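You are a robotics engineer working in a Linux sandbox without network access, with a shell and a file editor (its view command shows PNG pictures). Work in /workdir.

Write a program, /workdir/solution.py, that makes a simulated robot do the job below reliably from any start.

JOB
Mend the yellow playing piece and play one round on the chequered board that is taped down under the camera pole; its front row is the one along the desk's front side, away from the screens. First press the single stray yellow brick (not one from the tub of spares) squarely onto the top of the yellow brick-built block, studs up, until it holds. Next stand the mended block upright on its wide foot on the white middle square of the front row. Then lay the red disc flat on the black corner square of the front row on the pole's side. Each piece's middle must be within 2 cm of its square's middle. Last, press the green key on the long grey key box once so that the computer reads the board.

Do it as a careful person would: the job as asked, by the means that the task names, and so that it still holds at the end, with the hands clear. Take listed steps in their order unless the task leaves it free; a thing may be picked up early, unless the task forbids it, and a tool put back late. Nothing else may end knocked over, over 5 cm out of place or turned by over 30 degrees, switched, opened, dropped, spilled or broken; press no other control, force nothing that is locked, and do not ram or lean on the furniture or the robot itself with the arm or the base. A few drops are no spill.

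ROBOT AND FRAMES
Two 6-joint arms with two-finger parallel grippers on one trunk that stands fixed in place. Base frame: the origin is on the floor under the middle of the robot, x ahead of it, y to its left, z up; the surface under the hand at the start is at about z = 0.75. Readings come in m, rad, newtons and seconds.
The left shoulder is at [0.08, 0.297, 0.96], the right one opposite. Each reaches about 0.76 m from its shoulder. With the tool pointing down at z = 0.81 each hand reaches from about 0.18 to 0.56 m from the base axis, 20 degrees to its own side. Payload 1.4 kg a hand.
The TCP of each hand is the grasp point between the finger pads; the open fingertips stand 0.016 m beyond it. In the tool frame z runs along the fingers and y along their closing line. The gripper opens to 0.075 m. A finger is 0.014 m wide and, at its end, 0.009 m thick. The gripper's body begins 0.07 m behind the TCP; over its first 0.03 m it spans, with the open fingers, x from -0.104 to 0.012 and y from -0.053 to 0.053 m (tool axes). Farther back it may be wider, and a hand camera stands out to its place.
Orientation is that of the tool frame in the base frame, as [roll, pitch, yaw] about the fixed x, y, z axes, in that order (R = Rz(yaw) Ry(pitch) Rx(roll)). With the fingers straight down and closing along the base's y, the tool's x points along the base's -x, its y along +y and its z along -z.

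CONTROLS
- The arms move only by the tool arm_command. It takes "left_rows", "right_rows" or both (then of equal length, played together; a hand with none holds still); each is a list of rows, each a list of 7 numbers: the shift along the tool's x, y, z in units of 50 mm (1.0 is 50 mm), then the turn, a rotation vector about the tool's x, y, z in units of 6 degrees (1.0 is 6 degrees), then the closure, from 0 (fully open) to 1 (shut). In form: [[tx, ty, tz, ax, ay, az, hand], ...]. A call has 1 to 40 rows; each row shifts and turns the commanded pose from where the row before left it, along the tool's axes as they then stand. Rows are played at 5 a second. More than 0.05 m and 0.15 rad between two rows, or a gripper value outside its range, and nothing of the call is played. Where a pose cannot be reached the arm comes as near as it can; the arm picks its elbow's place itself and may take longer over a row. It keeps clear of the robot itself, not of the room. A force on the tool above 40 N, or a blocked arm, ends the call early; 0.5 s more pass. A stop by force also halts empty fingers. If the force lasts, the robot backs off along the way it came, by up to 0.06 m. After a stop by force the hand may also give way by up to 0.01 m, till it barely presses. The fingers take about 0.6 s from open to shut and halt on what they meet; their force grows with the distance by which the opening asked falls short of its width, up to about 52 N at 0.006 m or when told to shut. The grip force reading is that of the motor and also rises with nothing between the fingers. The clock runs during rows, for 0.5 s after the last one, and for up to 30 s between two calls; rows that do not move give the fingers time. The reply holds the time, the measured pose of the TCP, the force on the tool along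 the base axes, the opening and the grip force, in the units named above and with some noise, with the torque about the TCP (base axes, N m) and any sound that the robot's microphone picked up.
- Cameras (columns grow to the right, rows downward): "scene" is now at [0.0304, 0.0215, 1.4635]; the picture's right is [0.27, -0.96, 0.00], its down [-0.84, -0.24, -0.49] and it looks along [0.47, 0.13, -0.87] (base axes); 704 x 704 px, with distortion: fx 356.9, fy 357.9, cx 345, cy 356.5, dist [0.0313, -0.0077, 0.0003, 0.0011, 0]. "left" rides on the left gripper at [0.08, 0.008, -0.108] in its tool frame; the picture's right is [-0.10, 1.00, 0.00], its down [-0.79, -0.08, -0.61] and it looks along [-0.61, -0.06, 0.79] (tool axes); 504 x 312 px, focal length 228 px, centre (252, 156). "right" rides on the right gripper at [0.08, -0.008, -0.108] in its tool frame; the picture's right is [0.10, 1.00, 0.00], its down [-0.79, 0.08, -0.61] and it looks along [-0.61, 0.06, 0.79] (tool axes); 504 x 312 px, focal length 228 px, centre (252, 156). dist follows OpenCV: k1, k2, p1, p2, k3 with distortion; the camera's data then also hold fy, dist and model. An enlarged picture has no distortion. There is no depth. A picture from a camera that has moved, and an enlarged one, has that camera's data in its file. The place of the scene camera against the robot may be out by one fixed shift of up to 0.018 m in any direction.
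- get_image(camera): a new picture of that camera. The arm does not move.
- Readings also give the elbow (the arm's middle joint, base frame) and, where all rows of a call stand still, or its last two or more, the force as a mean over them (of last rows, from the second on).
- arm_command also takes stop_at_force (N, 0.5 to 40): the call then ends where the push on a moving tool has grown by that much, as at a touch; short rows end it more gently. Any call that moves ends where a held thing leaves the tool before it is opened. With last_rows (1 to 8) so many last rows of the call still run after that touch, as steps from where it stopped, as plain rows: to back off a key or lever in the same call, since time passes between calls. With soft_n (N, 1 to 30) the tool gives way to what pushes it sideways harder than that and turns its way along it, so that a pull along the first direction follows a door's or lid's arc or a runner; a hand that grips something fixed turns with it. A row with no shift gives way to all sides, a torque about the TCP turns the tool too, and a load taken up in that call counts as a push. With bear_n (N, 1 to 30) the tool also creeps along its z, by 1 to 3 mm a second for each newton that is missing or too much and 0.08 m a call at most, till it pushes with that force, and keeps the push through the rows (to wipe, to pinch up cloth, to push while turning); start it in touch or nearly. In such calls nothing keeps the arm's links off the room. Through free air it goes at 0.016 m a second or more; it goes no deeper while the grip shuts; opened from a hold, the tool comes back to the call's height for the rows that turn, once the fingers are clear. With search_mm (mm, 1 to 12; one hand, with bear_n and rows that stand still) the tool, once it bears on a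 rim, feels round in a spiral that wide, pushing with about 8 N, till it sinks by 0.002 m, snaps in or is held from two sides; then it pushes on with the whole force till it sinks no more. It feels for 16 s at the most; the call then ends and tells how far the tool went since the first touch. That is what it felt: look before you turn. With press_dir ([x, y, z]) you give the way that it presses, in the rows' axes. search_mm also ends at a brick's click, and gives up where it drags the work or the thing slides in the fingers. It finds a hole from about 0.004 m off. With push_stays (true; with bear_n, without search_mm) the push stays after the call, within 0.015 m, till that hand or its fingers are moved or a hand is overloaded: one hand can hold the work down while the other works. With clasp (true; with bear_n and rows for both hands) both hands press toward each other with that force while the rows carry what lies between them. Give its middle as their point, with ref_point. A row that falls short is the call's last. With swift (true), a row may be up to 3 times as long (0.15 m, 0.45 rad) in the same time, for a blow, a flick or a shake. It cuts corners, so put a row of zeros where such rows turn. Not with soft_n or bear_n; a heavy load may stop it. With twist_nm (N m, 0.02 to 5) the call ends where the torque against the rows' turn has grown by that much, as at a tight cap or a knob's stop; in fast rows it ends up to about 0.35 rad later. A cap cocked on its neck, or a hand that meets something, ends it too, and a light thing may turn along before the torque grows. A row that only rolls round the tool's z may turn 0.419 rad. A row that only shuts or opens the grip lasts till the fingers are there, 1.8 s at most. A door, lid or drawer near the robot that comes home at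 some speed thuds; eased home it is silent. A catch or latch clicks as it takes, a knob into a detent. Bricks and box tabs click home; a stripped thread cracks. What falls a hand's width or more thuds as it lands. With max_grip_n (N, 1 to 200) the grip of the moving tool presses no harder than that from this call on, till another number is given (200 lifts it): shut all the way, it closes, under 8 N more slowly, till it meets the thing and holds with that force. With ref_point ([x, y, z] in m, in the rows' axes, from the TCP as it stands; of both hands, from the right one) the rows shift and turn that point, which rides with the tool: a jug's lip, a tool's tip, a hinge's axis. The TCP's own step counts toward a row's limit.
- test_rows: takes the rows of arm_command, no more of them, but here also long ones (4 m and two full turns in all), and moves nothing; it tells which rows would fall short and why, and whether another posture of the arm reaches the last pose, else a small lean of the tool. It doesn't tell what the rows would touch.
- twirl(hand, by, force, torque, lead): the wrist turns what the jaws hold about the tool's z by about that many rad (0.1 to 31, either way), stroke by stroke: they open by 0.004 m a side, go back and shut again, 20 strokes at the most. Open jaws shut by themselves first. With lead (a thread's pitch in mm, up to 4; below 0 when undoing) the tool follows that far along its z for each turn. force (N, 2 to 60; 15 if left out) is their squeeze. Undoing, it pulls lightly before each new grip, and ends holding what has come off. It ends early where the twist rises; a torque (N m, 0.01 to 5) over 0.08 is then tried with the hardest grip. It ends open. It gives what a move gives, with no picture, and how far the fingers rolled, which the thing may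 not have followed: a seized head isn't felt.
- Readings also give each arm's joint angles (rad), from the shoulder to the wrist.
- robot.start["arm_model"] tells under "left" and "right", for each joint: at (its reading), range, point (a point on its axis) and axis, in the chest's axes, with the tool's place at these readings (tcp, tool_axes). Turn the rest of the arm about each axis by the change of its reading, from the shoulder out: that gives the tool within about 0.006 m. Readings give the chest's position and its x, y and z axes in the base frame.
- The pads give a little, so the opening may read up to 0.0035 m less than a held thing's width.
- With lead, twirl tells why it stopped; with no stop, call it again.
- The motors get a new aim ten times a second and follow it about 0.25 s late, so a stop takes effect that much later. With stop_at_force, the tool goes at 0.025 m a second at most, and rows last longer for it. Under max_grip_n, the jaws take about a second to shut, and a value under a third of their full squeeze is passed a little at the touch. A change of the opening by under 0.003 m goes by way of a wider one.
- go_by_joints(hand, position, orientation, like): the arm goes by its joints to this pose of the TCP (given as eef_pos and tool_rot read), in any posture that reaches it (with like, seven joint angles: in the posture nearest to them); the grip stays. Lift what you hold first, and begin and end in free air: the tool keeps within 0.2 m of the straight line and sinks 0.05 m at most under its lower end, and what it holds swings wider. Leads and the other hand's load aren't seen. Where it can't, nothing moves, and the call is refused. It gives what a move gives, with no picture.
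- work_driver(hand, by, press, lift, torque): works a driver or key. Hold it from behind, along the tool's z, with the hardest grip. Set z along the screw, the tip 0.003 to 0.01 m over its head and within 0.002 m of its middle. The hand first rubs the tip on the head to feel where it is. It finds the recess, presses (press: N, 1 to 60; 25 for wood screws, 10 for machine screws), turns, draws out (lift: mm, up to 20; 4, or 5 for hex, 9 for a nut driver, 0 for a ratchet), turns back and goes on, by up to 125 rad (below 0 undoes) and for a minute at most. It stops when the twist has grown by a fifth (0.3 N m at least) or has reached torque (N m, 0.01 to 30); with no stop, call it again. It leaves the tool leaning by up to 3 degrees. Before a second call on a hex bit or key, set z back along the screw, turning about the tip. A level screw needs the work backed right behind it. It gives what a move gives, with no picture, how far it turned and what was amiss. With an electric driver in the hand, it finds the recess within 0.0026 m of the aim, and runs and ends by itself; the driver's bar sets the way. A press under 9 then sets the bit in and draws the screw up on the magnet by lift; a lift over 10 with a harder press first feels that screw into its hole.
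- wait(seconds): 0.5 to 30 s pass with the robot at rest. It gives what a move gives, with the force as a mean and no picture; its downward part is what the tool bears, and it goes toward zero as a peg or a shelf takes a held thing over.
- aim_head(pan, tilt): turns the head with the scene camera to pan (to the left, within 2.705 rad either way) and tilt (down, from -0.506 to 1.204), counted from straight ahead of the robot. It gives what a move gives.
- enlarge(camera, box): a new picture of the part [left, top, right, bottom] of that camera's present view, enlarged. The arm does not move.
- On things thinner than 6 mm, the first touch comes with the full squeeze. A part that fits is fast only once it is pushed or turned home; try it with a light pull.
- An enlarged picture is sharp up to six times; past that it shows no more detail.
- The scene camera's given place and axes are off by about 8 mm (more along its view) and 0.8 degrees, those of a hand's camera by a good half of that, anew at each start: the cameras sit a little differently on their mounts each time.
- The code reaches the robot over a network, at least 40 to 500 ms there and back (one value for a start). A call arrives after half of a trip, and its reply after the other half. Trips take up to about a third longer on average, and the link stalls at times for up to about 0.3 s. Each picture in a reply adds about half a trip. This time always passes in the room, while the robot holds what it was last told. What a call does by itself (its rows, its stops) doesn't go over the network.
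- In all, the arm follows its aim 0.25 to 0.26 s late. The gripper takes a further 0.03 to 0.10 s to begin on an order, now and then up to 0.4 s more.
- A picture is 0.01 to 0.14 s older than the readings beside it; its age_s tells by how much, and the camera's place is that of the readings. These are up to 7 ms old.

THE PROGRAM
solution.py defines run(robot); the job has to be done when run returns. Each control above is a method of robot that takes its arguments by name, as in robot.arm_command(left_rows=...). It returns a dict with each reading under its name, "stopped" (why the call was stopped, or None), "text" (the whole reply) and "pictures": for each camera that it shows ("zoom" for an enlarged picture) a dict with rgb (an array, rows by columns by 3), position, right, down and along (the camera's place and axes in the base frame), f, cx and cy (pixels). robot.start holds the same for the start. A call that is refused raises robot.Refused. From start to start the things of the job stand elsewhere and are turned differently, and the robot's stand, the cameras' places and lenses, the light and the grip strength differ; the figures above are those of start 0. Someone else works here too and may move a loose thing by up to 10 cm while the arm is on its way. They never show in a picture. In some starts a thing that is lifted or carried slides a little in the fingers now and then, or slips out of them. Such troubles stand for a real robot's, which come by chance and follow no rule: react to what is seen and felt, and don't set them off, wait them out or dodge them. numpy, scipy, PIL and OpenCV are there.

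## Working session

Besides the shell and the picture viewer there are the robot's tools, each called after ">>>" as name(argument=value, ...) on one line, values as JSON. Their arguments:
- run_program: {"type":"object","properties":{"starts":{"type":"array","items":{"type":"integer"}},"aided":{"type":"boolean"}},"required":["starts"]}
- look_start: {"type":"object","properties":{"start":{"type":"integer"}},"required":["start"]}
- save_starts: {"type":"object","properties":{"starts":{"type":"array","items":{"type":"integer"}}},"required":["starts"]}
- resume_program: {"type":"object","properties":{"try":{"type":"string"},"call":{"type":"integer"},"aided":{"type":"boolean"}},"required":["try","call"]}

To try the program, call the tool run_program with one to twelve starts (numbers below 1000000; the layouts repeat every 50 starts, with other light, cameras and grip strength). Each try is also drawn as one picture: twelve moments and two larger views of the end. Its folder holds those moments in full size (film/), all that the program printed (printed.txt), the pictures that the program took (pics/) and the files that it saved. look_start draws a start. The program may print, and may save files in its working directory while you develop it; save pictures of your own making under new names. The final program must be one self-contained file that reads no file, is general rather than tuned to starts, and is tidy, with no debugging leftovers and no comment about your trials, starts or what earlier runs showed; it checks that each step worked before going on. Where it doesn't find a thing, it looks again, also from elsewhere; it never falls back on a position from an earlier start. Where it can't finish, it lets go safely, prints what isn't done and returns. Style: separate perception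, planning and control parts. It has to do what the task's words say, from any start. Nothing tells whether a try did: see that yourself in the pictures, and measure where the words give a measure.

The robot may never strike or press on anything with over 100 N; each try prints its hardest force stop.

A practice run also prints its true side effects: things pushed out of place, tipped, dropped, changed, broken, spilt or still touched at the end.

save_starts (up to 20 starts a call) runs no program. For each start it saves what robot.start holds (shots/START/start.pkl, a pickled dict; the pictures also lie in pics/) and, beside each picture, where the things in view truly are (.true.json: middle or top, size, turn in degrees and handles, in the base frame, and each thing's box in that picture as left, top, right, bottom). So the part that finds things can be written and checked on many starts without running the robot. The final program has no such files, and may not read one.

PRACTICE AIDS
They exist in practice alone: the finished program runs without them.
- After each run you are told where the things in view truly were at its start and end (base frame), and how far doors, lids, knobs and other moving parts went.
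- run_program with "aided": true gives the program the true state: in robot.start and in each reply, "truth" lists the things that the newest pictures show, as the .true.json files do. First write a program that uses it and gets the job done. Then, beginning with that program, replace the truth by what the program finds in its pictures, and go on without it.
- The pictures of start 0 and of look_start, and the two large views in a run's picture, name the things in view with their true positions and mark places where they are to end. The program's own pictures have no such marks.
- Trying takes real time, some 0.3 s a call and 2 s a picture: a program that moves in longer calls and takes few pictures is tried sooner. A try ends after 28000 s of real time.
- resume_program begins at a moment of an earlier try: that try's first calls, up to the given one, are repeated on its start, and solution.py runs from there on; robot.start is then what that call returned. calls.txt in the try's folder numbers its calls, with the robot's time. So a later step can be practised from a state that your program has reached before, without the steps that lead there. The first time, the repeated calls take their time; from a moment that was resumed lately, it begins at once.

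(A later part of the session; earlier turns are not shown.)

>>> run_program(starts=[200,205,210,213,218,224,227,231,236,242,247,249])

```text
start 200: the program ran to its end; ended at 302 s after 223 calls; force stops 0; side effects: none; picture: runs/067_start200/film.png
truly, at the start (base frame, m): middle brick middle [0.296, 0.117, 0.774], turned 129.0 degrees; block middle [0.302, 0.122, 0.755], turned 129.0 degrees; front centre square top [0.479, 0.163, 0.753], turned -90.0 degrees; disc middle [0.254, 0.031, 0.753], turned -83.0 degrees; front right square top [0.479, 0.105, 0.753], turned -90.0 degrees; read key middle [0.499, -0.144, 0.782], slid to -0.0 (shut 0.0, open 0.002); lower brick middle [0.296, 0.117, 0.764], turned 129.0 degrees; foot brick middle [0.29, 0.112, 0.755], turned 129.0 degrees; top brick middle [0.27, 0.23, 0.755], turned -90.0 degrees; hint key middle [0.499, -0.178, 0.781], slid to -0.0 (shut 0.0, open 0.002); camera shutter middle [0.523, 0.141, 1.225], slid to 0.022 (shut 0.0, open 0.022); new key middle [0.499, -0.212, 0.781], slid to -0.0 (shut 0.0, open 0.002); key box middle [0.495, -0.22, 0.765], turned -90.0 degrees; save key middle [0.499, -0.246, 0.781], slid to -0.0 (shut 0.0, open 0.002); level dial middle [0.497, -0.29, 0.788], turned to 0.0 degrees (shut 0.0, open 70.0); camera lead middle [0.659, -0.126, 1.079]
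truly, at the end (base frame, m): middle brick middle [0.478, 0.163, 0.777], turned -105.0 degrees; block middle [0.47, 0.165, 0.758], turned -105.0 degrees; front centre square top [0.479, 0.163, 0.753], turned -90.0 degrees; disc middle [0.476, 0.099, 0.756], turned -52.0 degrees; front right square top [0.479, 0.105, 0.753], turned -90.0 degrees; read key middle [0.499, -0.144, 0.782], slid to -0.0 (shut 0.0, open 0.002); level dial middle [0.497, -0.29, 0.788], turned to 0.0 degrees (shut 0.0, open 70.0); save key middle [0.499, -0.246, 0.781], slid to -0.0 (shut 0.0, open 0.002); new key middle [0.499, -0.212, 0.781], slid to -0.0 (shut 0.0, open 0.002); white wire middle [0.5, 0.5, 0.754]; piece tray middle [0.525, -0.435, 0.761], turned -90.0 degrees; key box middle [0.495, -0.22, 0.765], turned -90.0 degrees; top brick middle [0.478, 0.163, 0.787], turned 75.0 degrees; hint key middle [0.499, -0.178, 0.781], slid to -0.0 (shut 0.0, open 0.002); lower brick middle [0.478, 0.163, 0.768], turned -105.0 degrees; foot brick middle [0.486, 0.161, 0.758], turned -105.0 degrees
truly, parts that move: read key slides from 0 (shut) to 2 (open) mm: -0 at the start, -0 to 1.5 on the way, -0 at the end; hint key slides from 0 (shut) to 2 (open) mm: -0 at the start, -0 to -0 on the way, -0 at the end; camera shutter slides from 0 (shut) to 22 (open) mm: 22 at the start, 22 to 22 on the way, 22 at the end; new key slides from 0 (shut) to 2 (open) mm: -0 at the start, -0 to -0 on the way, -0 at the end; save key slides from 0 (shut) to 2 (open) mm: -0 at the start, -0 to -0 on the way, -0 at the end; level dial turns from 0 (shut) to 70 (open) degrees: 0 at the start, 0 to 0 on the way, 0 at the end
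All steps are done.

start 205: the program ran to its end; ended at 355 s after 195 calls; force stops 0; side effects: none; picture: runs/067_start205/film.png
truly, at the start (base frame, m): middle brick middle [0.449, 0.004, 0.774], turned -139.0 degrees; block middle [0.444, 0.01, 0.755], turned -139.0 degrees; front centre square top [0.579, 0.113, 0.753], turned -90.0 degrees; disc middle [0.425, -0.07, 0.753], turned 62.0 degrees; front right square top [0.579, 0.055, 0.753], turned -90.0 degrees; read key middle [0.599, -0.194, 0.782], slid to -0.0 (shut 0.0, open 0.002); top brick middle [0.37, 0.18, 0.755], turned -90.0 degrees; lower brick middle [0.449, 0.004, 0.764], turned -139.0 degrees; foot brick middle [0.454, -0.002, 0.755], turned -139.0 degrees; hint key middle [0.599, -0.228, 0.781], slid to -0.0 (shut 0.0, open 0.002); new key middle [0.599, -0.262, 0.781], slid to -0.0 (shut 0.0, open 0.002); key box middle [0.595, -0.27, 0.765], turned -90.0 degrees; save key middle [0.599, -0.296, 0.781], slid to -0.0 (shut 0.0, open 0.002); camera shutter middle [0.623, 0.091, 1.225], slid to 0.022 (shut 0.0, open 0.022); level dial middle [0.597, -0.34, 0.788], turned to 0.0 degrees (shut 0.0, open 70.0)
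truly, at the end (base frame, m): middle brick middle [0.583, 0.112, 0.777], turned -105.0 degrees; block middle [0.575, 0.114, 0.758], turned -105.0 degrees; front centre square top [0.579, 0.113, 0.753], turned -90.0 degrees; disc middle [0.585, 0.055, 0.756], turned 77.0 degrees; front right square top [0.579, 0.055, 0.753], turned -90.0 degrees; read key middle [0.599, -0.194, 0.782], slid to -0.0 (shut 0.0, open 0.002); level dial middle [0.597, -0.34, 0.788], turned to 0.0 degrees (shut 0.0, open 70.0); save key middle [0.599, -0.296, 0.781], slid to -0.0 (shut 0.0, open 0.002); new key middle [0.599, -0.262, 0.781], slid to -0.0 (shut 0.0, open 0.002); key box middle [0.595, -0.27, 0.765], turned -90.0 degrees; white wire middle [0.6, 0.45, 0.754]; hint key middle [0.599, -0.228, 0.781], slid to -0.0 (shut 0.0, open 0.002); piece tray middle [0.625, -0.485, 0.761], turned -90.0 degrees; red wire middle [0.639, 0.468, 0.754]
truly, parts that move: read key slides from 0 (shut) to 2 (open) mm: -0 at the start, -0 to 1.5 on the way, -0 at the end; hint key slides from 0 (shut) to 2 (open) mm: -0 at the start, -0 to -0 on the way, -0 at the end; new key slides from 0 (shut) to 2 (open) mm: -0 at the start, -0 to -0 on the way, -0 at the end; save key slides from 0 (shut) to 2 (open) mm: -0 at the start, -0 to -0 on the way, -0 at the end; camera shutter slides from 0 (shut) to 22 (open) mm: 22 at the start, 22 to 22 on the way, 22 at the end; level dial turns from 0 (shut) to 70 (open) degrees: 0 at the start, 0 to 0 on the way, 0 at the end
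All steps are done.

start 210: the program ran to its end; ended at 332 s after 194 calls; force stops 0; side effects: none; picture: runs/067_start210/film.png
truly, at the start (base frame, m): middle brick middle [0.248, 0.031, 0.774], turned -116.0 degrees; block middle [0.241, 0.034, 0.755], turned -116.0 degrees; front centre square top [0.529, 0.063, 0.753], turned -90.0 degrees; disc middle [0.431, -0.277, 0.753], turned 160.0 degrees; front right square top [0.529, 0.005, 0.753], turned -90.0 degrees; read key middle [0.549, -0.244, 0.782], slid to -0.0 (shut 0.0, open 0.002); top brick middle [0.32, 0.13, 0.755], turned -90.0 degrees; lower brick middle [0.248, 0.031, 0.764], turned -116.0 degrees; foot brick middle [0.255, 0.027, 0.755], turned -116.0 degrees; hint key middle [0.549, -0.278, 0.781], slid to -0.0 (shut 0.0, open 0.002); new key middle [0.549, -0.312, 0.781], slid to -0.0 (shut 0.0, open 0.002); key box middle [0.545, -0.32, 0.765], turned -90.0 degrees; save key middle [0.549, -0.346, 0.781], slid to -0.0 (shut 0.0, open 0.002); camera shutter middle [0.573, 0.041, 1.225], slid to 0.022 (shut 0.0, open 0.022); level dial middle [0.547, -0.39, 0.788], turned to 0.0 degrees (shut 0.0, open 70.0); white wire middle [0.55, 0.4, 0.754]
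truly, at the end (base frame, m): middle brick middle [0.528, 0.064, 0.777], turned -30.0 degrees; block middle [0.524, 0.057, 0.758], turned -30.0 degrees; front centre square top [0.529, 0.063, 0.753], turned -90.0 degrees; disc middle [0.529, 0.006, 0.756], turned 142.0 degrees; front right square top [0.529, 0.005, 0.753], turned -90.0 degrees; read key middle [0.549, -0.244, 0.782], slid to -0.0 (shut 0.0, open 0.002); level dial middle [0.547, -0.39, 0.788], turned to 0.0 degrees (shut 0.0, open 70.0); save key middle [0.549, -0.346, 0.781], slid to -0.0 (shut 0.0, open 0.002); new key middle [0.549, -0.312, 0.781], slid to -0.0 (shut 0.0, open 0.002); key box middle [0.545, -0.32, 0.765], turned -90.0 degrees; hint key middle [0.549, -0.278, 0.781], slid to -0.0 (shut 0.0, open 0.002); white wire middle [0.55, 0.4, 0.754]; red wire middle [0.589, 0.418, 0.754]; piece tray middle [0.575, -0.535, 0.761], turned -90.0 degrees; computer mouse middle [0.52, 0.635, 0.769], turned -82.0 degrees
truly, parts that move: read key slides from 0 (shut) to 2 (open) mm: -0 at the start, -0 to 1.5 on the way, -0 at the end; hint key slides from 0 (shut) to 2 (open) mm: -0 at the start, -0 to -0 on the way, -0 at the end; new key slides from 0 (shut) to 2 (open) mm: -0 at the start, -0 to -0 on the way, -0 at the end; save key slides from 0 (shut) to 2 (open) mm: -0 at the start, -0 to -0 on the way, -0 at the end; camera shutter slides from 0 (shut) to 22 (open) mm: 22 at the start, 22 to 22 on the way, 22 at the end; level dial turns from 0 (shut) to 70 (open) degrees: 0 at the start, 0 to 0 on the way, 0 at the end; upright monitor power key slides from 0 (shut) to 2 (open) mm: -0 at the start, -0 to -0 on the way, -0 at the end; wide monitor power key slides from 0 (shut) to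 2 (open) mm: -0 at the start, -0 to -0 on the way, -0 at the end
All steps are done.

start 213: the program ran to its end; ended at 358 s after 251 calls; force stops 0; side effects: none; picture: runs/067_start213/film.png
truly, at the start (base frame, m): middle brick middle [0.227, 0.104, 0.774], turned -56.0 degrees; block middle [0.22, 0.099, 0.755], turned -56.0 degrees; front centre square top [0.529, 0.063, 0.753], turned -90.0 degrees; disc middle [0.219, -0.104, 0.753], turned 74.0 degrees; front right square top [0.529, 0.005, 0.753], turned -90.0 degrees; read key middle [0.549, -0.244, 0.782], slid to -0.0 (shut 0.0, open 0.002); top brick middle [0.32, 0.13, 0.755], turned -90.0 degrees; lower brick middle [0.227, 0.104, 0.764], turned -56.0 degrees; foot brick middle [0.234, 0.108, 0.755], turned -56.0 degrees; hint key middle [0.549, -0.278, 0.781], slid to -0.0 (shut 0.0, open 0.002); new key middle [0.549, -0.312, 0.781], slid to -0.0 (shut 0.0, open 0.002); white wire middle [0.55, 0.4, 0.754]; key box middle [0.545, -0.32, 0.765], turned -90.0 degrees; save key middle [0.549, -0.346, 0.781], slid to -0.0 (shut 0.0, open 0.002); camera shutter middle [0.573, 0.041, 1.225], slid to 0.022 (shut 0.0, open 0.022); red wire middle [0.589, 0.418, 0.754]
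truly, at the end (base frame, m): middle brick middle [0.526, 0.067, 0.777], turned -150.0 degrees; block middle [0.522, 0.074, 0.758], turned -150.0 degrees; front centre square top [0.529, 0.063, 0.753], turned -90.0 degrees; disc middle [0.527, 0.0, 0.756], turned 122.0 degrees; front right square top [0.529, 0.005, 0.753], turned -90.0 degrees; read key middle [0.549, -0.244, 0.782], slid to -0.0 (shut 0.0, open 0.002); level dial middle [0.547, -0.39, 0.788], turned to 0.0 degrees (shut 0.0, open 70.0); save key middle [0.549, -0.346, 0.781], slid to -0.0 (shut 0.0, open 0.002); new key middle [0.549, -0.312, 0.781], slid to -0.0 (shut 0.0, open 0.002); key box middle [0.545, -0.32, 0.765], turned -90.0 degrees; hint key middle [0.549, -0.278, 0.781], slid to -0.0 (shut 0.0, open 0.002); white wire middle [0.55, 0.4, 0.754]; red wire middle [0.589, 0.418, 0.754]; piece tray middle [0.575, -0.535, 0.761], turned -90.0 degrees
truly, parts that move: read key slides from 0 (shut) to 2 (open) mm: -0 at the start, -0 to 1.5 on the way, -0 at the end; hint key slides from 0 (shut) to 2 (open) mm: -0 at the start, -0 to -0 on the way, -0 at the end; new key slides from 0 (shut) to 2 (open) mm: -0 at the start, -0 to -0 on the way, -0 at the end; save key slides from 0 (shut) to 2 (open) mm: -0 at the start, -0 to -0 on the way, -0 at the end; camera shutter slides from 0 (shut) to 22 (open) mm: 22 at the start, 22 to 22 on the way, 22 at the end; level dial turns from 0 (shut) to 70 (open) degrees: 0 at the start, 0 to 0 on the way, 0 at the end; wide monitor power key slides from 0 (shut) to 2 (open) mm: -0 at the start, -0 to -0 on the way, -0 at the end; upright monitor power key slides from 0 (shut) to 2 (open) mm: -0 at the start, -0 to -0 on the way, -0 at the end
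All steps are done.

start 218: the program ran to its end; ended at 315 s after 198 calls; force stops 0; side effects: none; picture: runs/067_start218/film.png
truly, at the start (base frame, m): middle brick middle [0.292, -0.041, 0.774], turned 87.0 degrees; block middle [0.3, -0.042, 0.755], turned 87.0 degrees; front centre square top [0.579, 0.113, 0.753], turned -90.0 degrees; disc middle [0.453, -0.168, 0.753], turned 123.0 degrees; front right square top [0.579, 0.055, 0.753], turned -90.0 degrees; read key middle [0.599, -0.194, 0.782], slid to -0.0 (shut 0.0, open 0.002); top brick middle [0.37, 0.18, 0.755], turned -90.0 degrees; lower brick middle [0.292, -0.041, 0.764], turned 87.0 degrees; foot brick middle [0.284, -0.041, 0.755], turned 87.0 degrees; hint key middle [0.599, -0.228, 0.781], slid to -0.0 (shut 0.0, open 0.002); new key middle [0.599, -0.262, 0.781], slid to -0.0 (shut 0.0, open 0.002); key box middle [0.595, -0.27, 0.765], turned -90.0 degrees; save key middle [0.599, -0.296, 0.781], slid to -0.0 (shut 0.0, open 0.002); level dial middle [0.597, -0.34, 0.788], turned to 0.0 degrees (shut 0.0, open 70.0); camera shutter middle [0.623, 0.091, 1.225], slid to 0.022 (shut 0.0, open 0.022); white wire middle [0.6, 0.45, 0.754]
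truly, at the end (base frame, m): middle brick middle [0.579, 0.114, 0.777], turned 165.0 degrees; block middle [0.581, 0.122, 0.758], turned 165.0 degrees; front centre square top [0.579, 0.113, 0.753], turned -90.0 degrees; disc middle [0.584, 0.056, 0.756], turned -157.0 degrees; front right square top [0.579, 0.055, 0.753], turned -90.0 degrees; read key middle [0.599, -0.194, 0.782], slid to -0.0 (shut 0.0, open 0.002); level dial middle [0.597, -0.34, 0.788], turned to 0.0 degrees (shut 0.0, open 70.0); save key middle [0.599, -0.296, 0.781], slid to -0.0 (shut 0.0, open 0.002); new key middle [0.599, -0.262, 0.781], slid to -0.0 (shut 0.0, open 0.002); key box middle [0.595, -0.27, 0.765], turned -90.0 degrees; white wire middle [0.6, 0.45, 0.754]; hint key middle [0.599, -0.228, 0.781], slid to -0.0 (shut 0.0, open 0.002); piece tray middle [0.625, -0.485, 0.761], turned -90.0 degrees; red wire middle [0.639, 0.468, 0.754]
truly, parts that move: read key slides from 0 (shut) to 2 (open) mm: -0 at the start, -0 to 1.5 on the way, -0 at the end; hint key slides from 0 (shut) to 2 (open) mm: -0 at the start, -0 to -0 on the way, -0 at the end; new key slides from 0 (shut) to 2 (open) mm: -0 at the start, -0 to -0 on the way, -0 at the end; save key slides from 0 (shut) to 2 (open) mm: -0 at the start, -0 to -0 on the way, -0 at the end; level dial turns from 0 (shut) to 70 (open) degrees: 0 at the start, 0 to 0 on the way, 0 at the end; camera shutter slides from 0 (shut) to 22 (open) mm: 22 at the start, 22 to 22 on the way, 22 at the end; brighter key slides from 0 (shut) to 2 (open) mm: -0 at the start, -0 to -0 on the way, -0 at the end; dimmer key slides from 0 (shut) to 2 (open) mm: -0 at the start, -0 to -0 on the way, -0 at the end
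All steps are done.

start 224: the program ran to its end; ended at 748 s after 386 calls; force stops 0; side effects: none; picture: runs/067_start224/film.png
truly, at the start (base frame, m): middle brick middle [0.451, 0.239, 0.774], turned -158.0 degrees; block middle [0.448, 0.247, 0.755], turned -158.0 degrees; front centre square top [0.666, -0.012, 0.753], turned -135.0 degrees; disc middle [0.267, -0.077, 0.753], turned -61.0 degrees; front right square top [0.625, -0.053, 0.753], turned -135.0 degrees; read key middle [0.463, -0.242, 0.782], slid to -0.0 (shut 0.0, open 0.002); hint key middle [0.439, -0.266, 0.781], slid to -0.0 (shut 0.0, open 0.002); new key middle [0.415, -0.291, 0.781], slid to -0.0 (shut 0.0, open 0.002); save key middle [0.391, -0.315, 0.781], slid to -0.0 (shut 0.0, open 0.002); key box middle [0.407, -0.293, 0.765], turned -135.0 degrees; level dial middle [0.359, -0.344, 0.788], turned to 0.0 degrees (shut 0.0, open 70.0); lower brick middle [0.451, 0.239, 0.764], turned -158.0 degrees; foot brick middle [0.454, 0.232, 0.755], turned -158.0 degrees; camera lead middle [0.589, -0.343, 1.079]
truly, at the end (base frame, m): middle brick middle [0.67, -0.007, 0.777], turned -150.0 degrees; block middle [0.666, 0.0, 0.758], turned -150.0 degrees; front centre square top [0.666, -0.012, 0.753], turned -135.0 degrees; disc middle [0.625, -0.053, 0.756], turned -150.0 degrees; front right square top [0.625, -0.053, 0.753], turned -135.0 degrees; read key middle [0.463, -0.242, 0.782], slid to -0.0 (shut 0.0, open 0.002); level dial middle [0.359, -0.344, 0.788], turned to 0.0 degrees (shut 0.0, open 70.0); piece tray middle [0.276, -0.467, 0.761], turned -135.0 degrees; save key middle [0.391, -0.315, 0.781], slid to -0.0 (shut 0.0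, open 0.002); new key middle [0.415, -0.291, 0.781], slid to -0.0 (shut 0.0, open 0.002); key box middle [0.407, -0.293, 0.765], turned -135.0 degrees; hint key middle [0.439, -0.266, 0.781], slid to -0.0 (shut 0.0, open 0.002); spare brick middle [0.424, -0.541, 0.759], turned -48.0 degrees; spare brick middle [0.439, -0.526, 0.759], turned -45.0 degrees; spare brick middle [0.455, -0.51, 0.759], turned -40.0 degrees; spare brick middle [0.471, -0.494, 0.759], turned -40.0 degrees
truly, parts that move: read key slides from 0 (shut) to 2 (open) mm: -0 at the start, -0 to 1.5 on the way, -0 at the end; hint key slides from 0 (shut) to 2 (open) mm: -0 at the start, -0 to -0 on the way, -0 at the end; new key slides from 0 (shut) to 2 (open) mm: -0 at the start, -0 to -0 on the way, -0 at the end; save key slides from 0 (shut) to 2 (open) mm: -0 at the start, -0 to -0 on the way, -0 at the end; level dial turns from 0 (shut) to 70 (open) degrees: 0 at the start, 0 to 0 on the way, 0 at the end; wide monitor power key slides from 0 (shut) to 2 (open) mm: -0 at the start, -0 to -0 on the way, -0 at the end; camera shutter slides from 0 (shut) to 22 (open) mm: 22 at the start, 22 to 22 on the way, 22 at the end
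Setback: the brick does not hold
All steps are done.

start 227: the program ran to its end; ended at 338 s after 215 calls; force stops 0; side effects: none; picture: runs/067_start227/film.png
truly, at the start (base frame, m): middle brick middle [0.233, 0.209, 0.774], turned -74.0 degrees; block middle [0.225, 0.207, 0.755], turned -74.0 degrees; front centre square top [0.479, 0.163, 0.753], turned -90.0 degrees; disc middle [0.269, -0.017, 0.753], turned -105.0 degrees; front right square top [0.479, 0.105, 0.753], turned -90.0 degrees; read key middle [0.499, -0.144, 0.782], slid to -0.0 (shut 0.0, open 0.002); top brick middle [0.27, 0.23, 0.755], turned -90.0 degrees; lower brick middle [0.233, 0.209, 0.764], turned -74.0 degrees; foot brick middle [0.241, 0.211, 0.755], turned -74.0 degrees; hint key middle [0.499, -0.178, 0.781], slid to -0.0 (shut 0.0, open 0.002); new key middle [0.499, -0.212, 0.781], slid to -0.0 (shut 0.0, open 0.002); camera shutter middle [0.523, 0.141, 1.225], slid to 0.022 (shut 0.0, open 0.022); key box middle [0.495, -0.22, 0.765], turned -90.0 degrees; white wire middle [0.5, 0.501, 0.754]; save key middle [0.499, -0.246, 0.781], slid to -0.0 (shut 0.0, open 0.002); level dial middle [0.497, -0.29, 0.788], turned to 0.0 degrees (shut 0.0, open 70.0)
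truly, at the end (base frame, m): middle brick middle [0.477, 0.165, 0.777], turned 75.0 degrees; block middle [0.485, 0.163, 0.758], turned 75.0 degrees; front centre square top [0.479, 0.163, 0.753], turned -90.0 degrees; disc middle [0.479, 0.1, 0.756], turned -127.0 degrees; front right square top [0.479, 0.105, 0.753], turned -90.0 degrees; read key middle [0.499, -0.144, 0.782], slid to -0.0 (shut 0.0, open 0.002); level dial middle [0.497, -0.29, 0.788], turned to 0.0 degrees (shut 0.0, open 70.0); save key middle [0.499, -0.246, 0.781], slid to -0.0 (shut 0.0, open 0.002); piece tray middle [0.525, -0.435, 0.761], turned -90.0 degrees; white wire middle [0.5, 0.501, 0.754]; new key middle [0.499, -0.212, 0.781], slid to -0.0 (shut 0.0, open 0.002); key box middle [0.495, -0.22, 0.765], turned -90.0 degrees; top brick middle [0.477, 0.165, 0.787], turned 75.0 degrees; hint key middle [0.499, -0.178, 0.781], slid to -0.0 (shut 0.0, open 0.002); foot brick middle [0.47, 0.167, 0.758], turned 75.0 degrees; lower brick middle [0.477, 0.165, 0.768], turned 75.0 degrees
truly, parts that move: read key slides from 0 (shut) to 2 (open) mm: -0 at the start, -0 to 1.5 on the way, -0 at the end; hint key slides from 0 (shut) to 2 (open) mm: -0 at the start, -0 to -0 on the way, -0 at the end; new key slides from 0 (shut) to 2 (open) mm: -0 at the start, -0 to -0 on the way, -0 at the end; camera shutter slides from 0 (shut) to 22 (open) mm: 22 at the start, 22 to 22 on the way, 22 at the end; save key slides from 0 (shut) to 2 (open) mm: -0 at the start, -0 to -0 on the way, -0 at the end; level dial turns from 0 (shut) to 70 (open) degrees: 0 at the start, 0 to 0 on the way, 0 at the end
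Setback: stopped in row 10 (left hand): the held thing left the tool; the commanded pose is now the measured one
All steps are done.

start 231: the program ran to its end; ended at 319 s after 217 calls; force stops 0; side effects: none; picture: runs/067_start231/film.png
truly, at the start (base frame, m): middle brick middle [0.297, 0.075, 0.774], turned -15.0 degrees; block middle [0.295, 0.067, 0.755], turned -15.0 degrees; front centre square top [0.579, 0.163, 0.753], turned -90.0 degrees; disc middle [0.367, 0.033, 0.753], turned 46.0 degrees; front right square top [0.579, 0.105, 0.753], turned -90.0 degrees; read key middle [0.599, -0.144, 0.782], slid to -0.0 (shut 0.0, open 0.002); top brick middle [0.37, 0.23, 0.755], turned -90.0 degrees; lower brick middle [0.297, 0.075, 0.764], turned -15.0 degrees; foot brick middle [0.299, 0.083, 0.755], turned -15.0 degrees; white wire middle [0.6, 0.5, 0.754]; camera shutter middle [0.623, 0.141, 1.225], slid to 0.022 (shut 0.0, open 0.022); hint key middle [0.599, -0.178, 0.781], slid to -0.0 (shut 0.0, open 0.002); red wire middle [0.639, 0.518, 0.754]; new key middle [0.599, -0.212, 0.781], slid to -0.0 (shut 0.0, open 0.002); key box middle [0.595, -0.22, 0.765], turned -90.0 degrees; blue data plug middle [0.719, 0.459, 0.758], turned -62.0 degrees
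truly, at the end (base frame, m): middle brick middle [0.578, 0.162, 0.777], turned 75.0 degrees; block middle [0.586, 0.16, 0.758], turned 75.0 degrees; front centre square top [0.579, 0.163, 0.753], turned -90.0 degrees; disc middle [0.574, 0.1, 0.756], turned 35.0 degrees; front right square top [0.579, 0.105, 0.753], turned -90.0 degrees; read key middle [0.599, -0.144, 0.782], slid to -0.0 (shut 0.0, open 0.002); level dial middle [0.597, -0.29, 0.788], turned to 0.0 degrees (shut 0.0, open 70.0); save key middle [0.599, -0.246, 0.781], slid to -0.0 (shut 0.0, open 0.002); new key middle [0.599, -0.212, 0.781], slid to -0.0 (shut 0.0, open 0.002); key box middle [0.595, -0.22, 0.765], turned -90.0 degrees; piece tray middle [0.625, -0.435, 0.761], turned -90.0 degrees; white wire middle [0.6, 0.5, 0.754]; hint key middle [0.599, -0.178, 0.781], slid to -0.0 (shut 0.0, open 0.002); top brick middle [0.578, 0.162, 0.787], turned 75.0 degrees; foot brick middle [0.571, 0.164, 0.758], turned 75.0 degrees; lower brick middle [0.578, 0.162, 0.768], turned 75.0 degrees
truly, parts that move: read key slides from 0 (shut) to 2 (open) mm: -0 at the start, -0 to 1.5 on the way, -0 at the end; camera shutter slides from 0 (shut) to 22 (open) mm: 22 at the start, 22 to 22 on the way, 22 at the end; hint key slides from 0 (shut) to 2 (open) mm: -0 at the start, -0 to -0 on the way, -0 at the end; new key slides from 0 (shut) to 2 (open) mm: -0 at the start, -0 to -0 on the way, -0 at the end; level dial turns from 0 (shut) to 70 (open) degrees: 0 at the start, 0 to 0 on the way, 0 at the end; save key slides from 0 (shut) to 2 (open) mm: -0 at the start, -0 to -0 on the way, -0 at the end; upright monitor power key slides from 0 (shut) to 2 (open) mm: -0 at the start, -0 to -0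 on the way, -0 at the end; brighter key slides from 0 (shut) to 2 (open) mm: -0 at the start, -0 to -0 on the way, -0 at the end
All steps are done.

start 236: the program ran to its end; ended at 276 s after 196 calls; force stops 0; side effects: none; picture: runs/067_start236/film.png
truly, at the start (base frame, m): middle brick middle [0.363, 0.143, 0.774], turned -117.0 degrees; block middle [0.356, 0.147, 0.755], turned -117.0 degrees; front centre square top [0.479, 0.163, 0.753], turned -90.0 degrees; disc middle [0.266, -0.168, 0.753], turned -67.0 degrees; front right square top [0.479, 0.105, 0.753], turned -90.0 degrees; read key middle [0.499, -0.144, 0.782], slid to -0.0 (shut 0.0, open 0.002); lower brick middle [0.363, 0.143, 0.764], turned -117.0 degrees; foot brick middle [0.37, 0.139, 0.755], turned -117.0 degrees; top brick middle [0.27, 0.23, 0.755], turned -90.0 degrees; hint key middle [0.499, -0.178, 0.781], slid to -0.0 (shut 0.0, open 0.002); new key middle [0.499, -0.212, 0.781], slid to -0.0 (shut 0.0, open 0.002); key box middle [0.495, -0.22, 0.765], turned -90.0 degrees; camera shutter middle [0.523, 0.141, 1.225], slid to 0.022 (shut 0.0, open 0.022); save key middle [0.499, -0.246, 0.781], slid to -0.0 (shut 0.0, open 0.002); level dial middle [0.497, -0.29, 0.788], turned to 0.0 degrees (shut 0.0, open 70.0); white wire middle [0.5, 0.501, 0.754]
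truly, at the end (base frame, m): middle brick middle [0.474, 0.164, 0.777], turned -14.0 degrees; block middle [0.472, 0.156, 0.758], turned -14.0 degrees; front centre square top [0.479, 0.163, 0.753], turned -90.0 degrees; disc middle [0.473, 0.1, 0.756], turned -52.0 degrees; front right square top [0.479, 0.105, 0.753], turned -90.0 degrees; read key middle [0.499, -0.144, 0.782], slid to -0.0 (shut 0.0, open 0.002); level dial middle [0.497, -0.29, 0.788], turned to 0.0 degrees (shut 0.0, open 70.0); save key middle [0.499, -0.246, 0.781], slid to -0.0 (shut 0.0, open 0.002); white wire middle [0.5, 0.501, 0.754]; new key middle [0.499, -0.212, 0.781], slid to -0.0 (shut 0.0, open 0.002); piece tray middle [0.525, -0.435, 0.761], turned -90.0 degrees; key box middle [0.495, -0.22, 0.765], turned -90.0 degrees; top brick middle [0.474, 0.164, 0.787], turned -14.0 degrees; hint key middle [0.499, -0.178, 0.781], slid to -0.0 (shut 0.0, open 0.002); lower brick middle [0.474, 0.164, 0.768], turned -14.0 degrees; foot brick middle [0.476, 0.172, 0.758], turned -14.0 degrees
truly, parts that move: read key slides from 0 (shut) to 2 (open) mm: -0 at the start, -0 to 1.5 on the way, -0 at the end; hint key slides from 0 (shut) to 2 (open) mm: -0 at the start, -0 to -0 on the way, -0 at the end; new key slides from 0 (shut) to 2 (open) mm: -0 at the start, -0 to -0 on the way, -0 at the end; camera shutter slides from 0 (shut) to 22 (open) mm: 22 at the start, 22 to 22 on the way, 22 at the end; save key slides from 0 (shut) to 2 (open) mm: -0 at the start, -0 to -0 on the way, -0 at the end; level dial turns from 0 (shut) to 70 (open) degrees: 0 at the start, 0 to 0 on the way, 0 at the end; upright monitor power key slides from 0 (shut) to 2 (open) mm: -0 at the start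, -0 to -0 on the way, -0 at the end
All steps are done.

start 242: the program ran to its end; ended at 302 s after 203 calls; force stops 0; side effects: none; picture: runs/067_start242/film.png
truly, at the start (base frame, m): middle brick middle [0.406, -0.064, 0.774], turned 13.0 degrees; block middle [0.408, -0.072, 0.755], turned 13.0 degrees; front centre square top [0.579, 0.063, 0.753], turned -90.0 degrees; disc middle [0.398, -0.151, 0.753], turned 115.0 degrees; front right square top [0.579, 0.005, 0.753], turned -90.0 degrees; read key middle [0.599, -0.244, 0.782], slid to -0.0 (shut 0.0, open 0.002); lower brick middle [0.406, -0.064, 0.764], turned 13.0 degrees; foot brick middle [0.404, -0.056, 0.755], turned 13.0 degrees; top brick middle [0.37, 0.13, 0.755], turned -90.0 degrees; hint key middle [0.599, -0.278, 0.781], slid to -0.0 (shut 0.0, open 0.002); key box middle [0.595, -0.32, 0.765], turned -90.0 degrees; save key middle [0.599, -0.346, 0.781], slid to -0.0 (shut 0.0, open 0.002); level dial middle [0.597, -0.39, 0.788], turned to 0.0 degrees (shut 0.0, open 70.0); camera shutter middle [0.623, 0.041, 1.225], slid to 0.022 (shut 0.0, open 0.022); camera lead middle [0.759, -0.226, 1.079]
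truly, at the end (base frame, m): middle brick middle [0.58, 0.064, 0.777], turned 60.0 degrees; block middle [0.587, 0.06, 0.758], turned 60.0 degrees; front centre square top [0.579, 0.063, 0.753], turned -90.0 degrees; disc middle [0.583, 0.003, 0.756], turned 65.0 degrees; front right square top [0.579, 0.005, 0.753], turned -90.0 degrees; read key middle [0.599, -0.244, 0.782], slid to -0.0 (shut 0.0, open 0.002); level dial middle [0.597, -0.39, 0.788], turned to 0.0 degrees (shut 0.0, open 70.0); save key middle [0.599, -0.346, 0.781], slid to -0.0 (shut 0.0, open 0.002); new key middle [0.599, -0.312, 0.781], slid to -0.0 (shut 0.0, open 0.002); key box middle [0.595, -0.32, 0.765], turned -90.0 degrees; hint key middle [0.599, -0.278, 0.781], slid to -0.0 (shut 0.0, open 0.002); white wire middle [0.6, 0.4, 0.754]; red wire middle [0.639, 0.418, 0.754]; computer mouse middle [0.57, 0.635, 0.769], turned -82.0 degrees; piece tray middle [0.625, -0.535, 0.761], turned -90.0 degrees
truly, parts that move: read key slides from 0 (shut) to 2 (open) mm: -0 at the start, -0 to 1.5 on the way, -0 at the end; hint key slides from 0 (shut) to 2 (open) mm: -0 at the start, -0 to -0 on the way, -0 at the end; save key slides from 0 (shut) to 2 (open) mm: -0 at the start, -0 to -0 on the way, -0 at the end; level dial turns from 0 (shut) to 70 (open) degrees: 0 at the start, 0 to 0 on the way, 0 at the end; camera shutter slides from 0 (shut) to 22 (open) mm: 22 at the start, 22 to 22 on the way, 22 at the end; new key slides from 0 (shut) to 2 (open) mm: -0 at the start, -0 to -0 on the way, -0 at the end; upright monitor power key slides from 0 (shut) to 2 (open) mm: -0 at the start, -0 to -0 on the way, -0 at the end; wide monitor power key slides from 0 (shut) to 2 (open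) mm: -0 at the start, -0 to -0 on the way, -0 at the end
All steps are done.

start 247: the program ran to its end; ended at 417 s after 276 calls; force stops 0; side effects: none; picture: runs/067_start247/film.png
truly, at the start (base frame, m): middle brick middle [0.385, 0.032, 0.776], turned -103.0 degrees; block middle [0.38, 0.034, 0.756], turned -103.0 degrees; front centre square top [0.479, 0.163, 0.753], turned -90.0 degrees; disc middle [0.348, -0.11, 0.753], turned -88.0 degrees; front right square top [0.479, 0.105, 0.753], turned -90.0 degrees; read key middle [0.499, -0.144, 0.782], slid to -0.0 (shut 0.0, open 0.002); top brick middle [0.27, 0.23, 0.755], turned -90.0 degrees; lower brick middle [0.386, 0.032, 0.767], turned -103.0 degrees; foot brick middle [0.395, 0.03, 0.758], turned -103.0 degrees; hint key middle [0.499, -0.178, 0.781], slid to -0.0 (shut 0.0, open 0.002); new key middle [0.499, -0.212, 0.781], slid to -0.0 (shut 0.0, open 0.002); key box middle [0.495, -0.22, 0.765], turned -90.0 degrees; save key middle [0.499, -0.246, 0.781], slid to -0.0 (shut 0.0, open 0.002); level dial middle [0.497, -0.29, 0.788], turned to 0.0 degrees (shut 0.0, open 70.0); camera shutter middle [0.523, 0.141, 1.225], slid to 0.022 (shut 0.0, open 0.022); camera lead middle [0.659, -0.126, 1.079]
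truly, at the end (base frame, m): middle brick middle [0.474, 0.164, 0.777], turned 75.0 degrees; block middle [0.482, 0.162, 0.758], turned 75.0 degrees; front centre square top [0.479, 0.163, 0.753], turned -90.0 degrees; disc middle [0.477, 0.101, 0.756], turned -121.0 degrees; front right square top [0.479, 0.105, 0.753], turned -90.0 degrees; read key middle [0.499, -0.144, 0.782], slid to -0.0 (shut 0.0, open 0.002); level dial middle [0.497, -0.29, 0.788], turned to 0.0 degrees (shut 0.0, open 70.0); save key middle [0.499, -0.246, 0.781], slid to -0.0 (shut 0.0, open 0.002); new key middle [0.499, -0.212, 0.781], slid to -0.0 (shut 0.0, open 0.002); white wire middle [0.5, 0.5, 0.754]; key box middle [0.495, -0.22, 0.765], turned -90.0 degrees; piece tray middle [0.525, -0.435, 0.761], turned -90.0 degrees; top brick middle [0.474, 0.164, 0.787], turned 75.0 degrees; hint key middle [0.499, -0.178, 0.781], slid to -0.0 (shut 0.0, open 0.002); foot brick middle [0.467, 0.166, 0.758], turned 75.0 degrees; lower brick middle [0.474, 0.164, 0.768], turned 75.0 degrees
truly, parts that move: read key slides from 0 (shut) to 2 (open) mm: -0 at the start, -0 to 1.5 on the way, -0 at the end; hint key slides from 0 (shut) to 2 (open) mm: -0 at the start, -0 to -0 on the way, -0 at the end; new key slides from 0 (shut) to 2 (open) mm: -0 at the start, -0 to -0 on the way, -0 at the end; save key slides from 0 (shut) to 2 (open) mm: -0 at the start, -0 to -0 on the way, -0 at the end; level dial turns from 0 (shut) to 70 (open) degrees: 0 at the start, 0 to 0 on the way, 0 at the end; camera shutter slides from 0 (shut) to 22 (open) mm: 22 at the start, 22 to 22 on the way, 22 at the end; upright monitor power key slides from 0 (shut) to 2 (open) mm: -0 at the start, -0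 to -0 on the way, -0 at the end
Setback: stopped in row 6 (left hand): the held thing left the tool; the commanded pose is now the measured one
All steps are done.

start 249: the program ran to its end; ended at 351 s after 210 calls; force stops 0; side effects: none; picture: runs/067_start249/film.png
truly, at the start (base frame, m): middle brick middle [0.307, 0.034, 0.774], turned 153.0 degrees; block middle [0.311, 0.041, 0.755], turned 153.0 degrees; front centre square top [0.629, 0.113, 0.753], turned -90.0 degrees; disc middle [0.352, -0.169, 0.753], turned 18.0 degrees; front right square top [0.629, 0.055, 0.753], turned -90.0 degrees; read key middle [0.649, -0.194, 0.782], slid to -0.0 (shut 0.0, open 0.002); lower brick middle [0.307, 0.034, 0.764], turned 153.0 degrees; foot brick middle [0.303, 0.027, 0.755], turned 153.0 degrees; top brick middle [0.42, 0.18, 0.755], turned -90.0 degrees; hint key middle [0.649, -0.228, 0.781], slid to -0.0 (shut 0.0, open 0.002); new key middle [0.649, -0.262, 0.781], slid to -0.0 (shut 0.0, open 0.002); key box middle [0.645, -0.27, 0.765], turned -90.0 degrees; save key middle [0.649, -0.296, 0.781], slid to -0.0 (shut 0.0, open 0.002); level dial middle [0.647, -0.34, 0.788], turned to 0.0 degrees (shut 0.0, open 70.0)
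truly, at the end (base frame, m): middle brick middle [0.626, 0.116, 0.777], turned -105.0 degrees; block middle [0.619, 0.118, 0.758], turned -105.0 degrees; front centre square top [0.629, 0.113, 0.753], turned -90.0 degrees; disc middle [0.631, 0.047, 0.756], turned 77.0 degrees; front right square top [0.629, 0.055, 0.753], turned -90.0 degrees; read key middle [0.649, -0.194, 0.782], slid to -0.0 (shut 0.0, open 0.002); level dial middle [0.647, -0.34, 0.788], turned to 0.0 degrees (shut 0.0, open 70.0); save key middle [0.649, -0.296, 0.781], slid to -0.0 (shut 0.0, open 0.002); new key middle [0.649, -0.262, 0.781], slid to -0.0 (shut 0.0, open 0.002); key box middle [0.645, -0.27, 0.765], turned -90.0 degrees; white wire middle [0.65, 0.45, 0.754]
truly, parts that move: read key slides from 0 (shut) to 2 (open) mm: -0 at the start, -0 to 1.5 on the way, -0 at the end; hint key slides from 0 (shut) to 2 (open) mm: -0 at the start, -0 to -0 on the way, -0 at the end; new key slides from 0 (shut) to 2 (open) mm: -0 at the start, -0 to -0 on the way, -0 at the end; save key slides from 0 (shut) to 2 (open) mm: -0 at the start, -0 to -0 on the way, -0 at the end; level dial turns from 0 (shut) to 70 (open) degrees: 0 at the start, 0 to 0 on the way, 0 at the end; dimmer key slides from 0 (shut) to 2 (open) mm: -0 at the start, -0 to -0 on the way, -0 at the end; camera shutter slides from 0 (shut) to 22 (open) mm: 22 at the start, 22 to 22 on the way, 22 at the end; upright monitor power key slides from 0 (shut) to 2 (open) mm: -0 at the start, -0 to -0 on the way, -0 at the end
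All steps are done.
```

View /workdir/runs/067_start224/film.png

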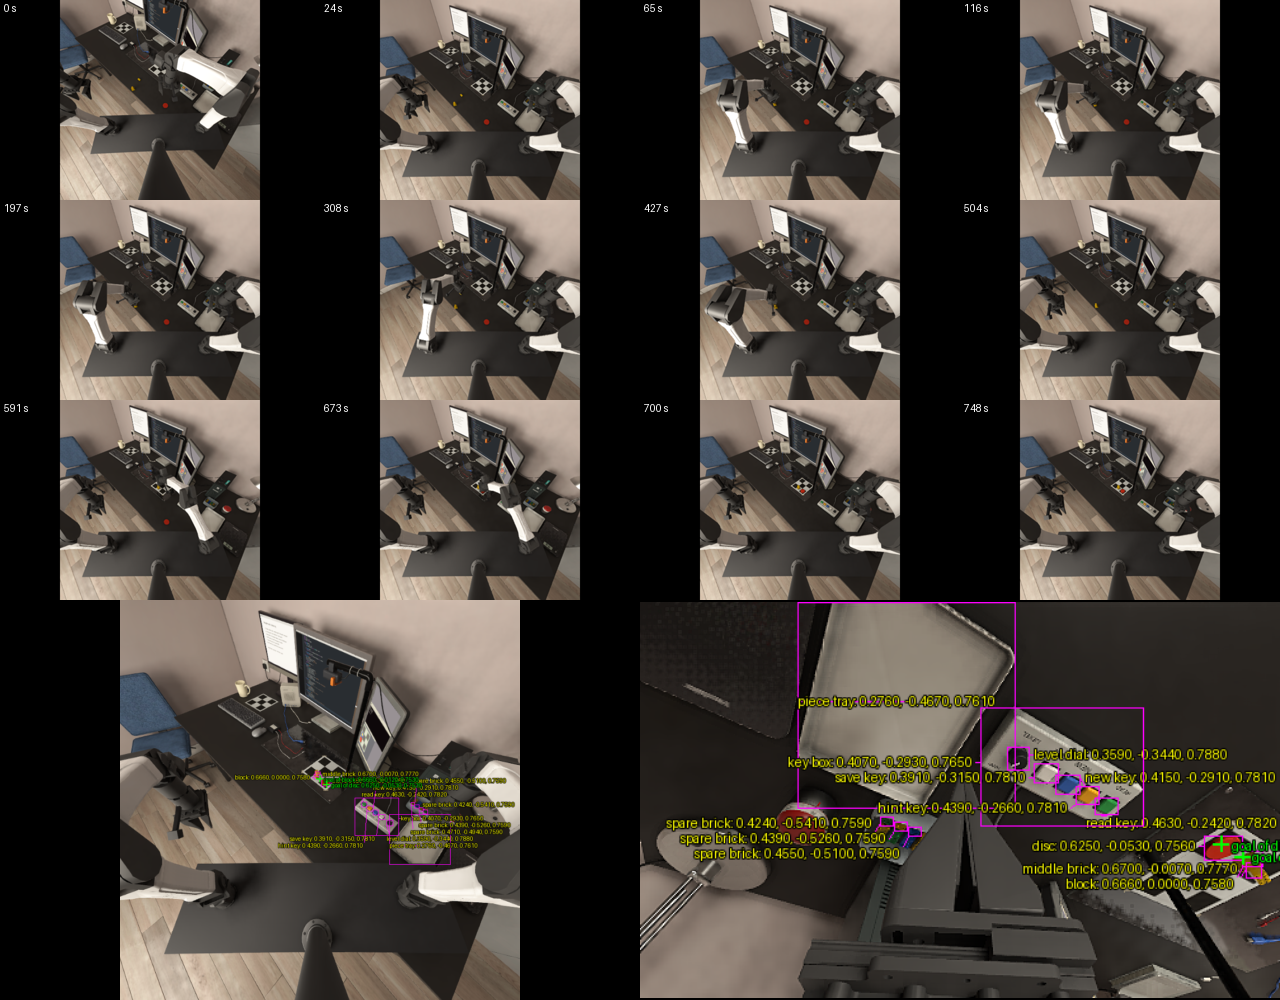

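```bash
cd /workdir; ls runs/067_start224 runs/067_start224/film; for s in 205 224 227 247; do ls runs/067_start$s/pics/*.png | tail -22 | xargs -n1 basename | tr '\n' ' '; echo; done; cat runs/067_start224/pics/$(ls runs/067_start224/pics | grep zoom.json | tail -1)
```

```text
runs/067_start224:
calls.txt
film
film.png
pics
printed.txt
solution.py

runs/067_start224/film:
00_0s.png
01_24s.png
02_65s.png
03_116s.png
04_197s.png
05_308s.png
06_427s.png
07_504s.png
08_591s.png
09_673s.png
10_700s.png
11_748s.png
174_right.png 176_zoom.png 195_scene.png 196_scene.png 197_zoom.png 198_zoom.png 199_zoom.png 201_scene.png 202_scene.png 203_zoom.png 204_zoom.png 206_right.png 207_zoom.png 211_right.png 212_zoom.png 214_right.png 215_zoom.png 224_scene.png 225_scene.png 226_zoom.png 227_zoom.png 228_zoom.png 
378_zoom.png 380_zoom.png 381_right.png 384_right.png 386_zoom.png 403_scene.png 404_scene.png 405_zoom.png 406_zoom.png 408_scene.png 409_scene.png 410_zoom.png 412_right.png 413_zoom.png 416_right.png 417_zoom.png 419_right.png 420_zoom.png 430_scene.png 431_scene.png 432_zoom.png 433_zoom.png 
210_scene.png 211_scene.png 212_zoom.png 213_zoom.png 214_zoom.png 215_zoom.png 217_scene.png 218_scene.png 219_zoom.png 220_zoom.png 222_right.png 223_zoom.png 227_right.png 228_zoom.png 230_right.png 231_zoom.png 242_scene.png 243_scene.png 244_zoom.png 245_zoom.png 246_zoom.png 247_zoom.png 
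273_scene.png 274_scene.png 275_zoom.png 276_zoom.png 277_zoom.png 278_zoom.png 280_scene.png 281_scene.png 282_zoom.png 283_zoom.png 285_right.png 286_zoom.png 290_right.png 291_zoom.png 294_right.png 295_zoom.png 304_scene.png 305_scene.png 306_zoom.png 307_zoom.png 308_zoom.png 309_zoom.png 
{"position": [0.0389, 0.0001, 1.4688], "right": [0.0007, -1.0, 0.0], "down": [-0.842, -0.0006, -0.5395], "along": [0.5395, 0.0004, -0.842], "f": 1723.0, "cx": 254.0, "cy": 564.7, "age_s": 0.039}
```

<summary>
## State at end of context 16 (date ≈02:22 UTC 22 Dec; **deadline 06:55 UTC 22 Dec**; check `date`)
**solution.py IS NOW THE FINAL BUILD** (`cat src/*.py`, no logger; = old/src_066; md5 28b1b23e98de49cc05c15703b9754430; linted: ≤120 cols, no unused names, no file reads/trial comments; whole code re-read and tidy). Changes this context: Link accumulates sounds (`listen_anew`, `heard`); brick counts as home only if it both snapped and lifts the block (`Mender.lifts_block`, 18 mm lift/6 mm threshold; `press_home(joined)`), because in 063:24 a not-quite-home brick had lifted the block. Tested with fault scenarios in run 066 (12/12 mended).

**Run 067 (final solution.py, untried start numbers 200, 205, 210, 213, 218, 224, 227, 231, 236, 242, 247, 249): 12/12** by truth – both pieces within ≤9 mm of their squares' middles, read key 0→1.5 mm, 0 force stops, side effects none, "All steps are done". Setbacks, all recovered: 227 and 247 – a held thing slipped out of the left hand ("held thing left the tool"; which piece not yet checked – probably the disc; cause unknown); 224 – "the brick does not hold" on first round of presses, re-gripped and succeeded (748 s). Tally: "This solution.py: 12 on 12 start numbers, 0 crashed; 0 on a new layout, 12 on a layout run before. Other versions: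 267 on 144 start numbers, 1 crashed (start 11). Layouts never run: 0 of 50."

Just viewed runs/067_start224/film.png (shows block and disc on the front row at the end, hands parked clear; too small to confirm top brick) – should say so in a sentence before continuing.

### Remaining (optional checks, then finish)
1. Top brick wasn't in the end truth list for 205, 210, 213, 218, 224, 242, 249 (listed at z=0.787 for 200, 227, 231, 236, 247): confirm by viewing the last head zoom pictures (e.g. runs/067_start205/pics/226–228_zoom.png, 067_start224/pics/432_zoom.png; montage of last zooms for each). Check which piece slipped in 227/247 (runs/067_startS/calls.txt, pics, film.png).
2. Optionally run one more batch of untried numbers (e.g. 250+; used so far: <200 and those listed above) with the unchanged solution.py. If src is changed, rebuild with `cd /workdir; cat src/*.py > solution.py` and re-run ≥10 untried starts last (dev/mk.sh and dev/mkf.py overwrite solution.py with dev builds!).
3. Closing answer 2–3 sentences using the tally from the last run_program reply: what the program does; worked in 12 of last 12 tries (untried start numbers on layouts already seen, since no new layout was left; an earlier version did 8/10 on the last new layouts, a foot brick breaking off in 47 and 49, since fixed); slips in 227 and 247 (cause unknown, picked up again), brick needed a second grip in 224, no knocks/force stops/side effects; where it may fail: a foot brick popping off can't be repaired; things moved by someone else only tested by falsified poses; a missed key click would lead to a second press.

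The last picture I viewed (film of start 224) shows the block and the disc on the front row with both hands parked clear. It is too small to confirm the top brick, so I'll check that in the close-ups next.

```bash
cd /workdir; md5sum solution.py; cat src/*.py | md5sum; for s in 200 205 210 213 218 224 227 231 236 242 247 249; do echo "== $s: $(ls runs/067_start$s/pics | grep png | tail -6 | tr '\n' ' ')"; done; ls runs/067_start227
```

```text
28b1b23e98de49cc05c15703b9754430  solution.py
28b1b23e98de49cc05c15703b9754430  -
== 200: 248_scene.png 249_scene.png 250_zoom.png 251_zoom.png 252_zoom.png 253_zoom.png 
== 205: 215_zoom.png 224_scene.png 225_scene.png 226_zoom.png 227_zoom.png 228_zoom.png 
== 210: 220_scene.png 221_scene.png 222_zoom.png 223_zoom.png 224_zoom.png 225_zoom.png 
== 213: 279_scene.png 280_zoom.png 281_zoom.png 282_zoom.png 283_zoom.png 284_zoom.png 
== 218: 216_zoom.png 226_scene.png 227_scene.png 228_zoom.png 229_zoom.png 230_zoom.png 
== 224: 419_right.png 420_zoom.png 430_scene.png 431_scene.png 432_zoom.png 433_zoom.png 
== 227: 242_scene.png 243_scene.png 244_zoom.png 245_zoom.png 246_zoom.png 247_zoom.png 
== 231: 234_zoom.png 244_scene.png 245_scene.png 246_zoom.png 247_zoom.png 248_zoom.png 
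== 236: 220_scene.png 221_scene.png 222_zoom.png 223_zoom.png 224_zoom.png 225_zoom.png 
== 242: 230_scene.png 231_scene.png 232_zoom.png 233_zoom.png 234_zoom.png 235_zoom.png 
== 247: 304_scene.png 305_scene.png 306_zoom.png 307_zoom.png 308_zoom.png 309_zoom.png 
== 249: 229_zoom.png 239_scene.png 240_scene.png 241_zoom.png 242_zoom.png 243_zoom.png 
calls.txt
film
film.png
pics
printed.txt
solution.py
```

```bash
cd /workdir; for s in 227 247 224; do echo "=== $s"; cat runs/067_start$s/printed.txt | head -60; grep -n -i "left the tool\|left " runs/067_start$s/calls.txt | grep -i "tool" | head; done
```

```text
=== 227
Setback: stopped in row 10 (left hand): the held thing left the tool; the commanded pose is now the measured one
All steps are done.
=== 247
Setback: stopped in row 6 (left hand): the held thing left the tool; the commanded pose is now the measured one
All steps are done.
=== 224
Setback: the brick does not hold
All steps are done.
```

```bash
cd /workdir; cat > dev/last_zooms.py <<'EOF'
import sys, glob, os, cv2, numpy as np
run=sys.argv[1]; starts=sys.argv[2:]
rows=[]
for s in starts:
    fs=sorted(glob.glob(f'runs/{run}_start{s}/pics/*.png'))
    # zooms after last scene picture
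    k=max(i for i,f in enumerate(fs) if f.endswith('scene.png'))
    z=[f for f in fs[k+1:] if f.endswith('zoom.png')]
    tiles=[]
    for f in z[:5]:
        im=cv2.resize(cv2.imread(f),(250,250),interpolation=cv2.INTER_AREA)
        cv2.putText(im,f'{s}:{os.path.basename(f)[:3]}',(4,16),0,0.5,(255,0,255),2)
        tiles.append(im)
    while len(tiles)<5: tiles.append(np.zeros((250,250,3),np.uint8))
    rows.append(np.hstack(tiles))
cv2.imwrite('dev/last_zooms.png',np.vstack(rows))
EOF
python3 dev/last_zooms.py 067 205 210 213 218; cp dev/last_zooms.png dev/lz_a.png; python3 dev/last_zooms.py 067 224 242 249; cp dev/last_zooms.png dev/lz_b.png; head -5 runs/067_start227/calls.txt; wc -l runs/067_start227/calls.txt
```

```text
1 5.3 s arm_command
2 11.2 s arm_command
3 12.6 s aim_head
4 12.8 s get_image
5 13.1 s get_image
215 runs/067_start227/calls.txt
```

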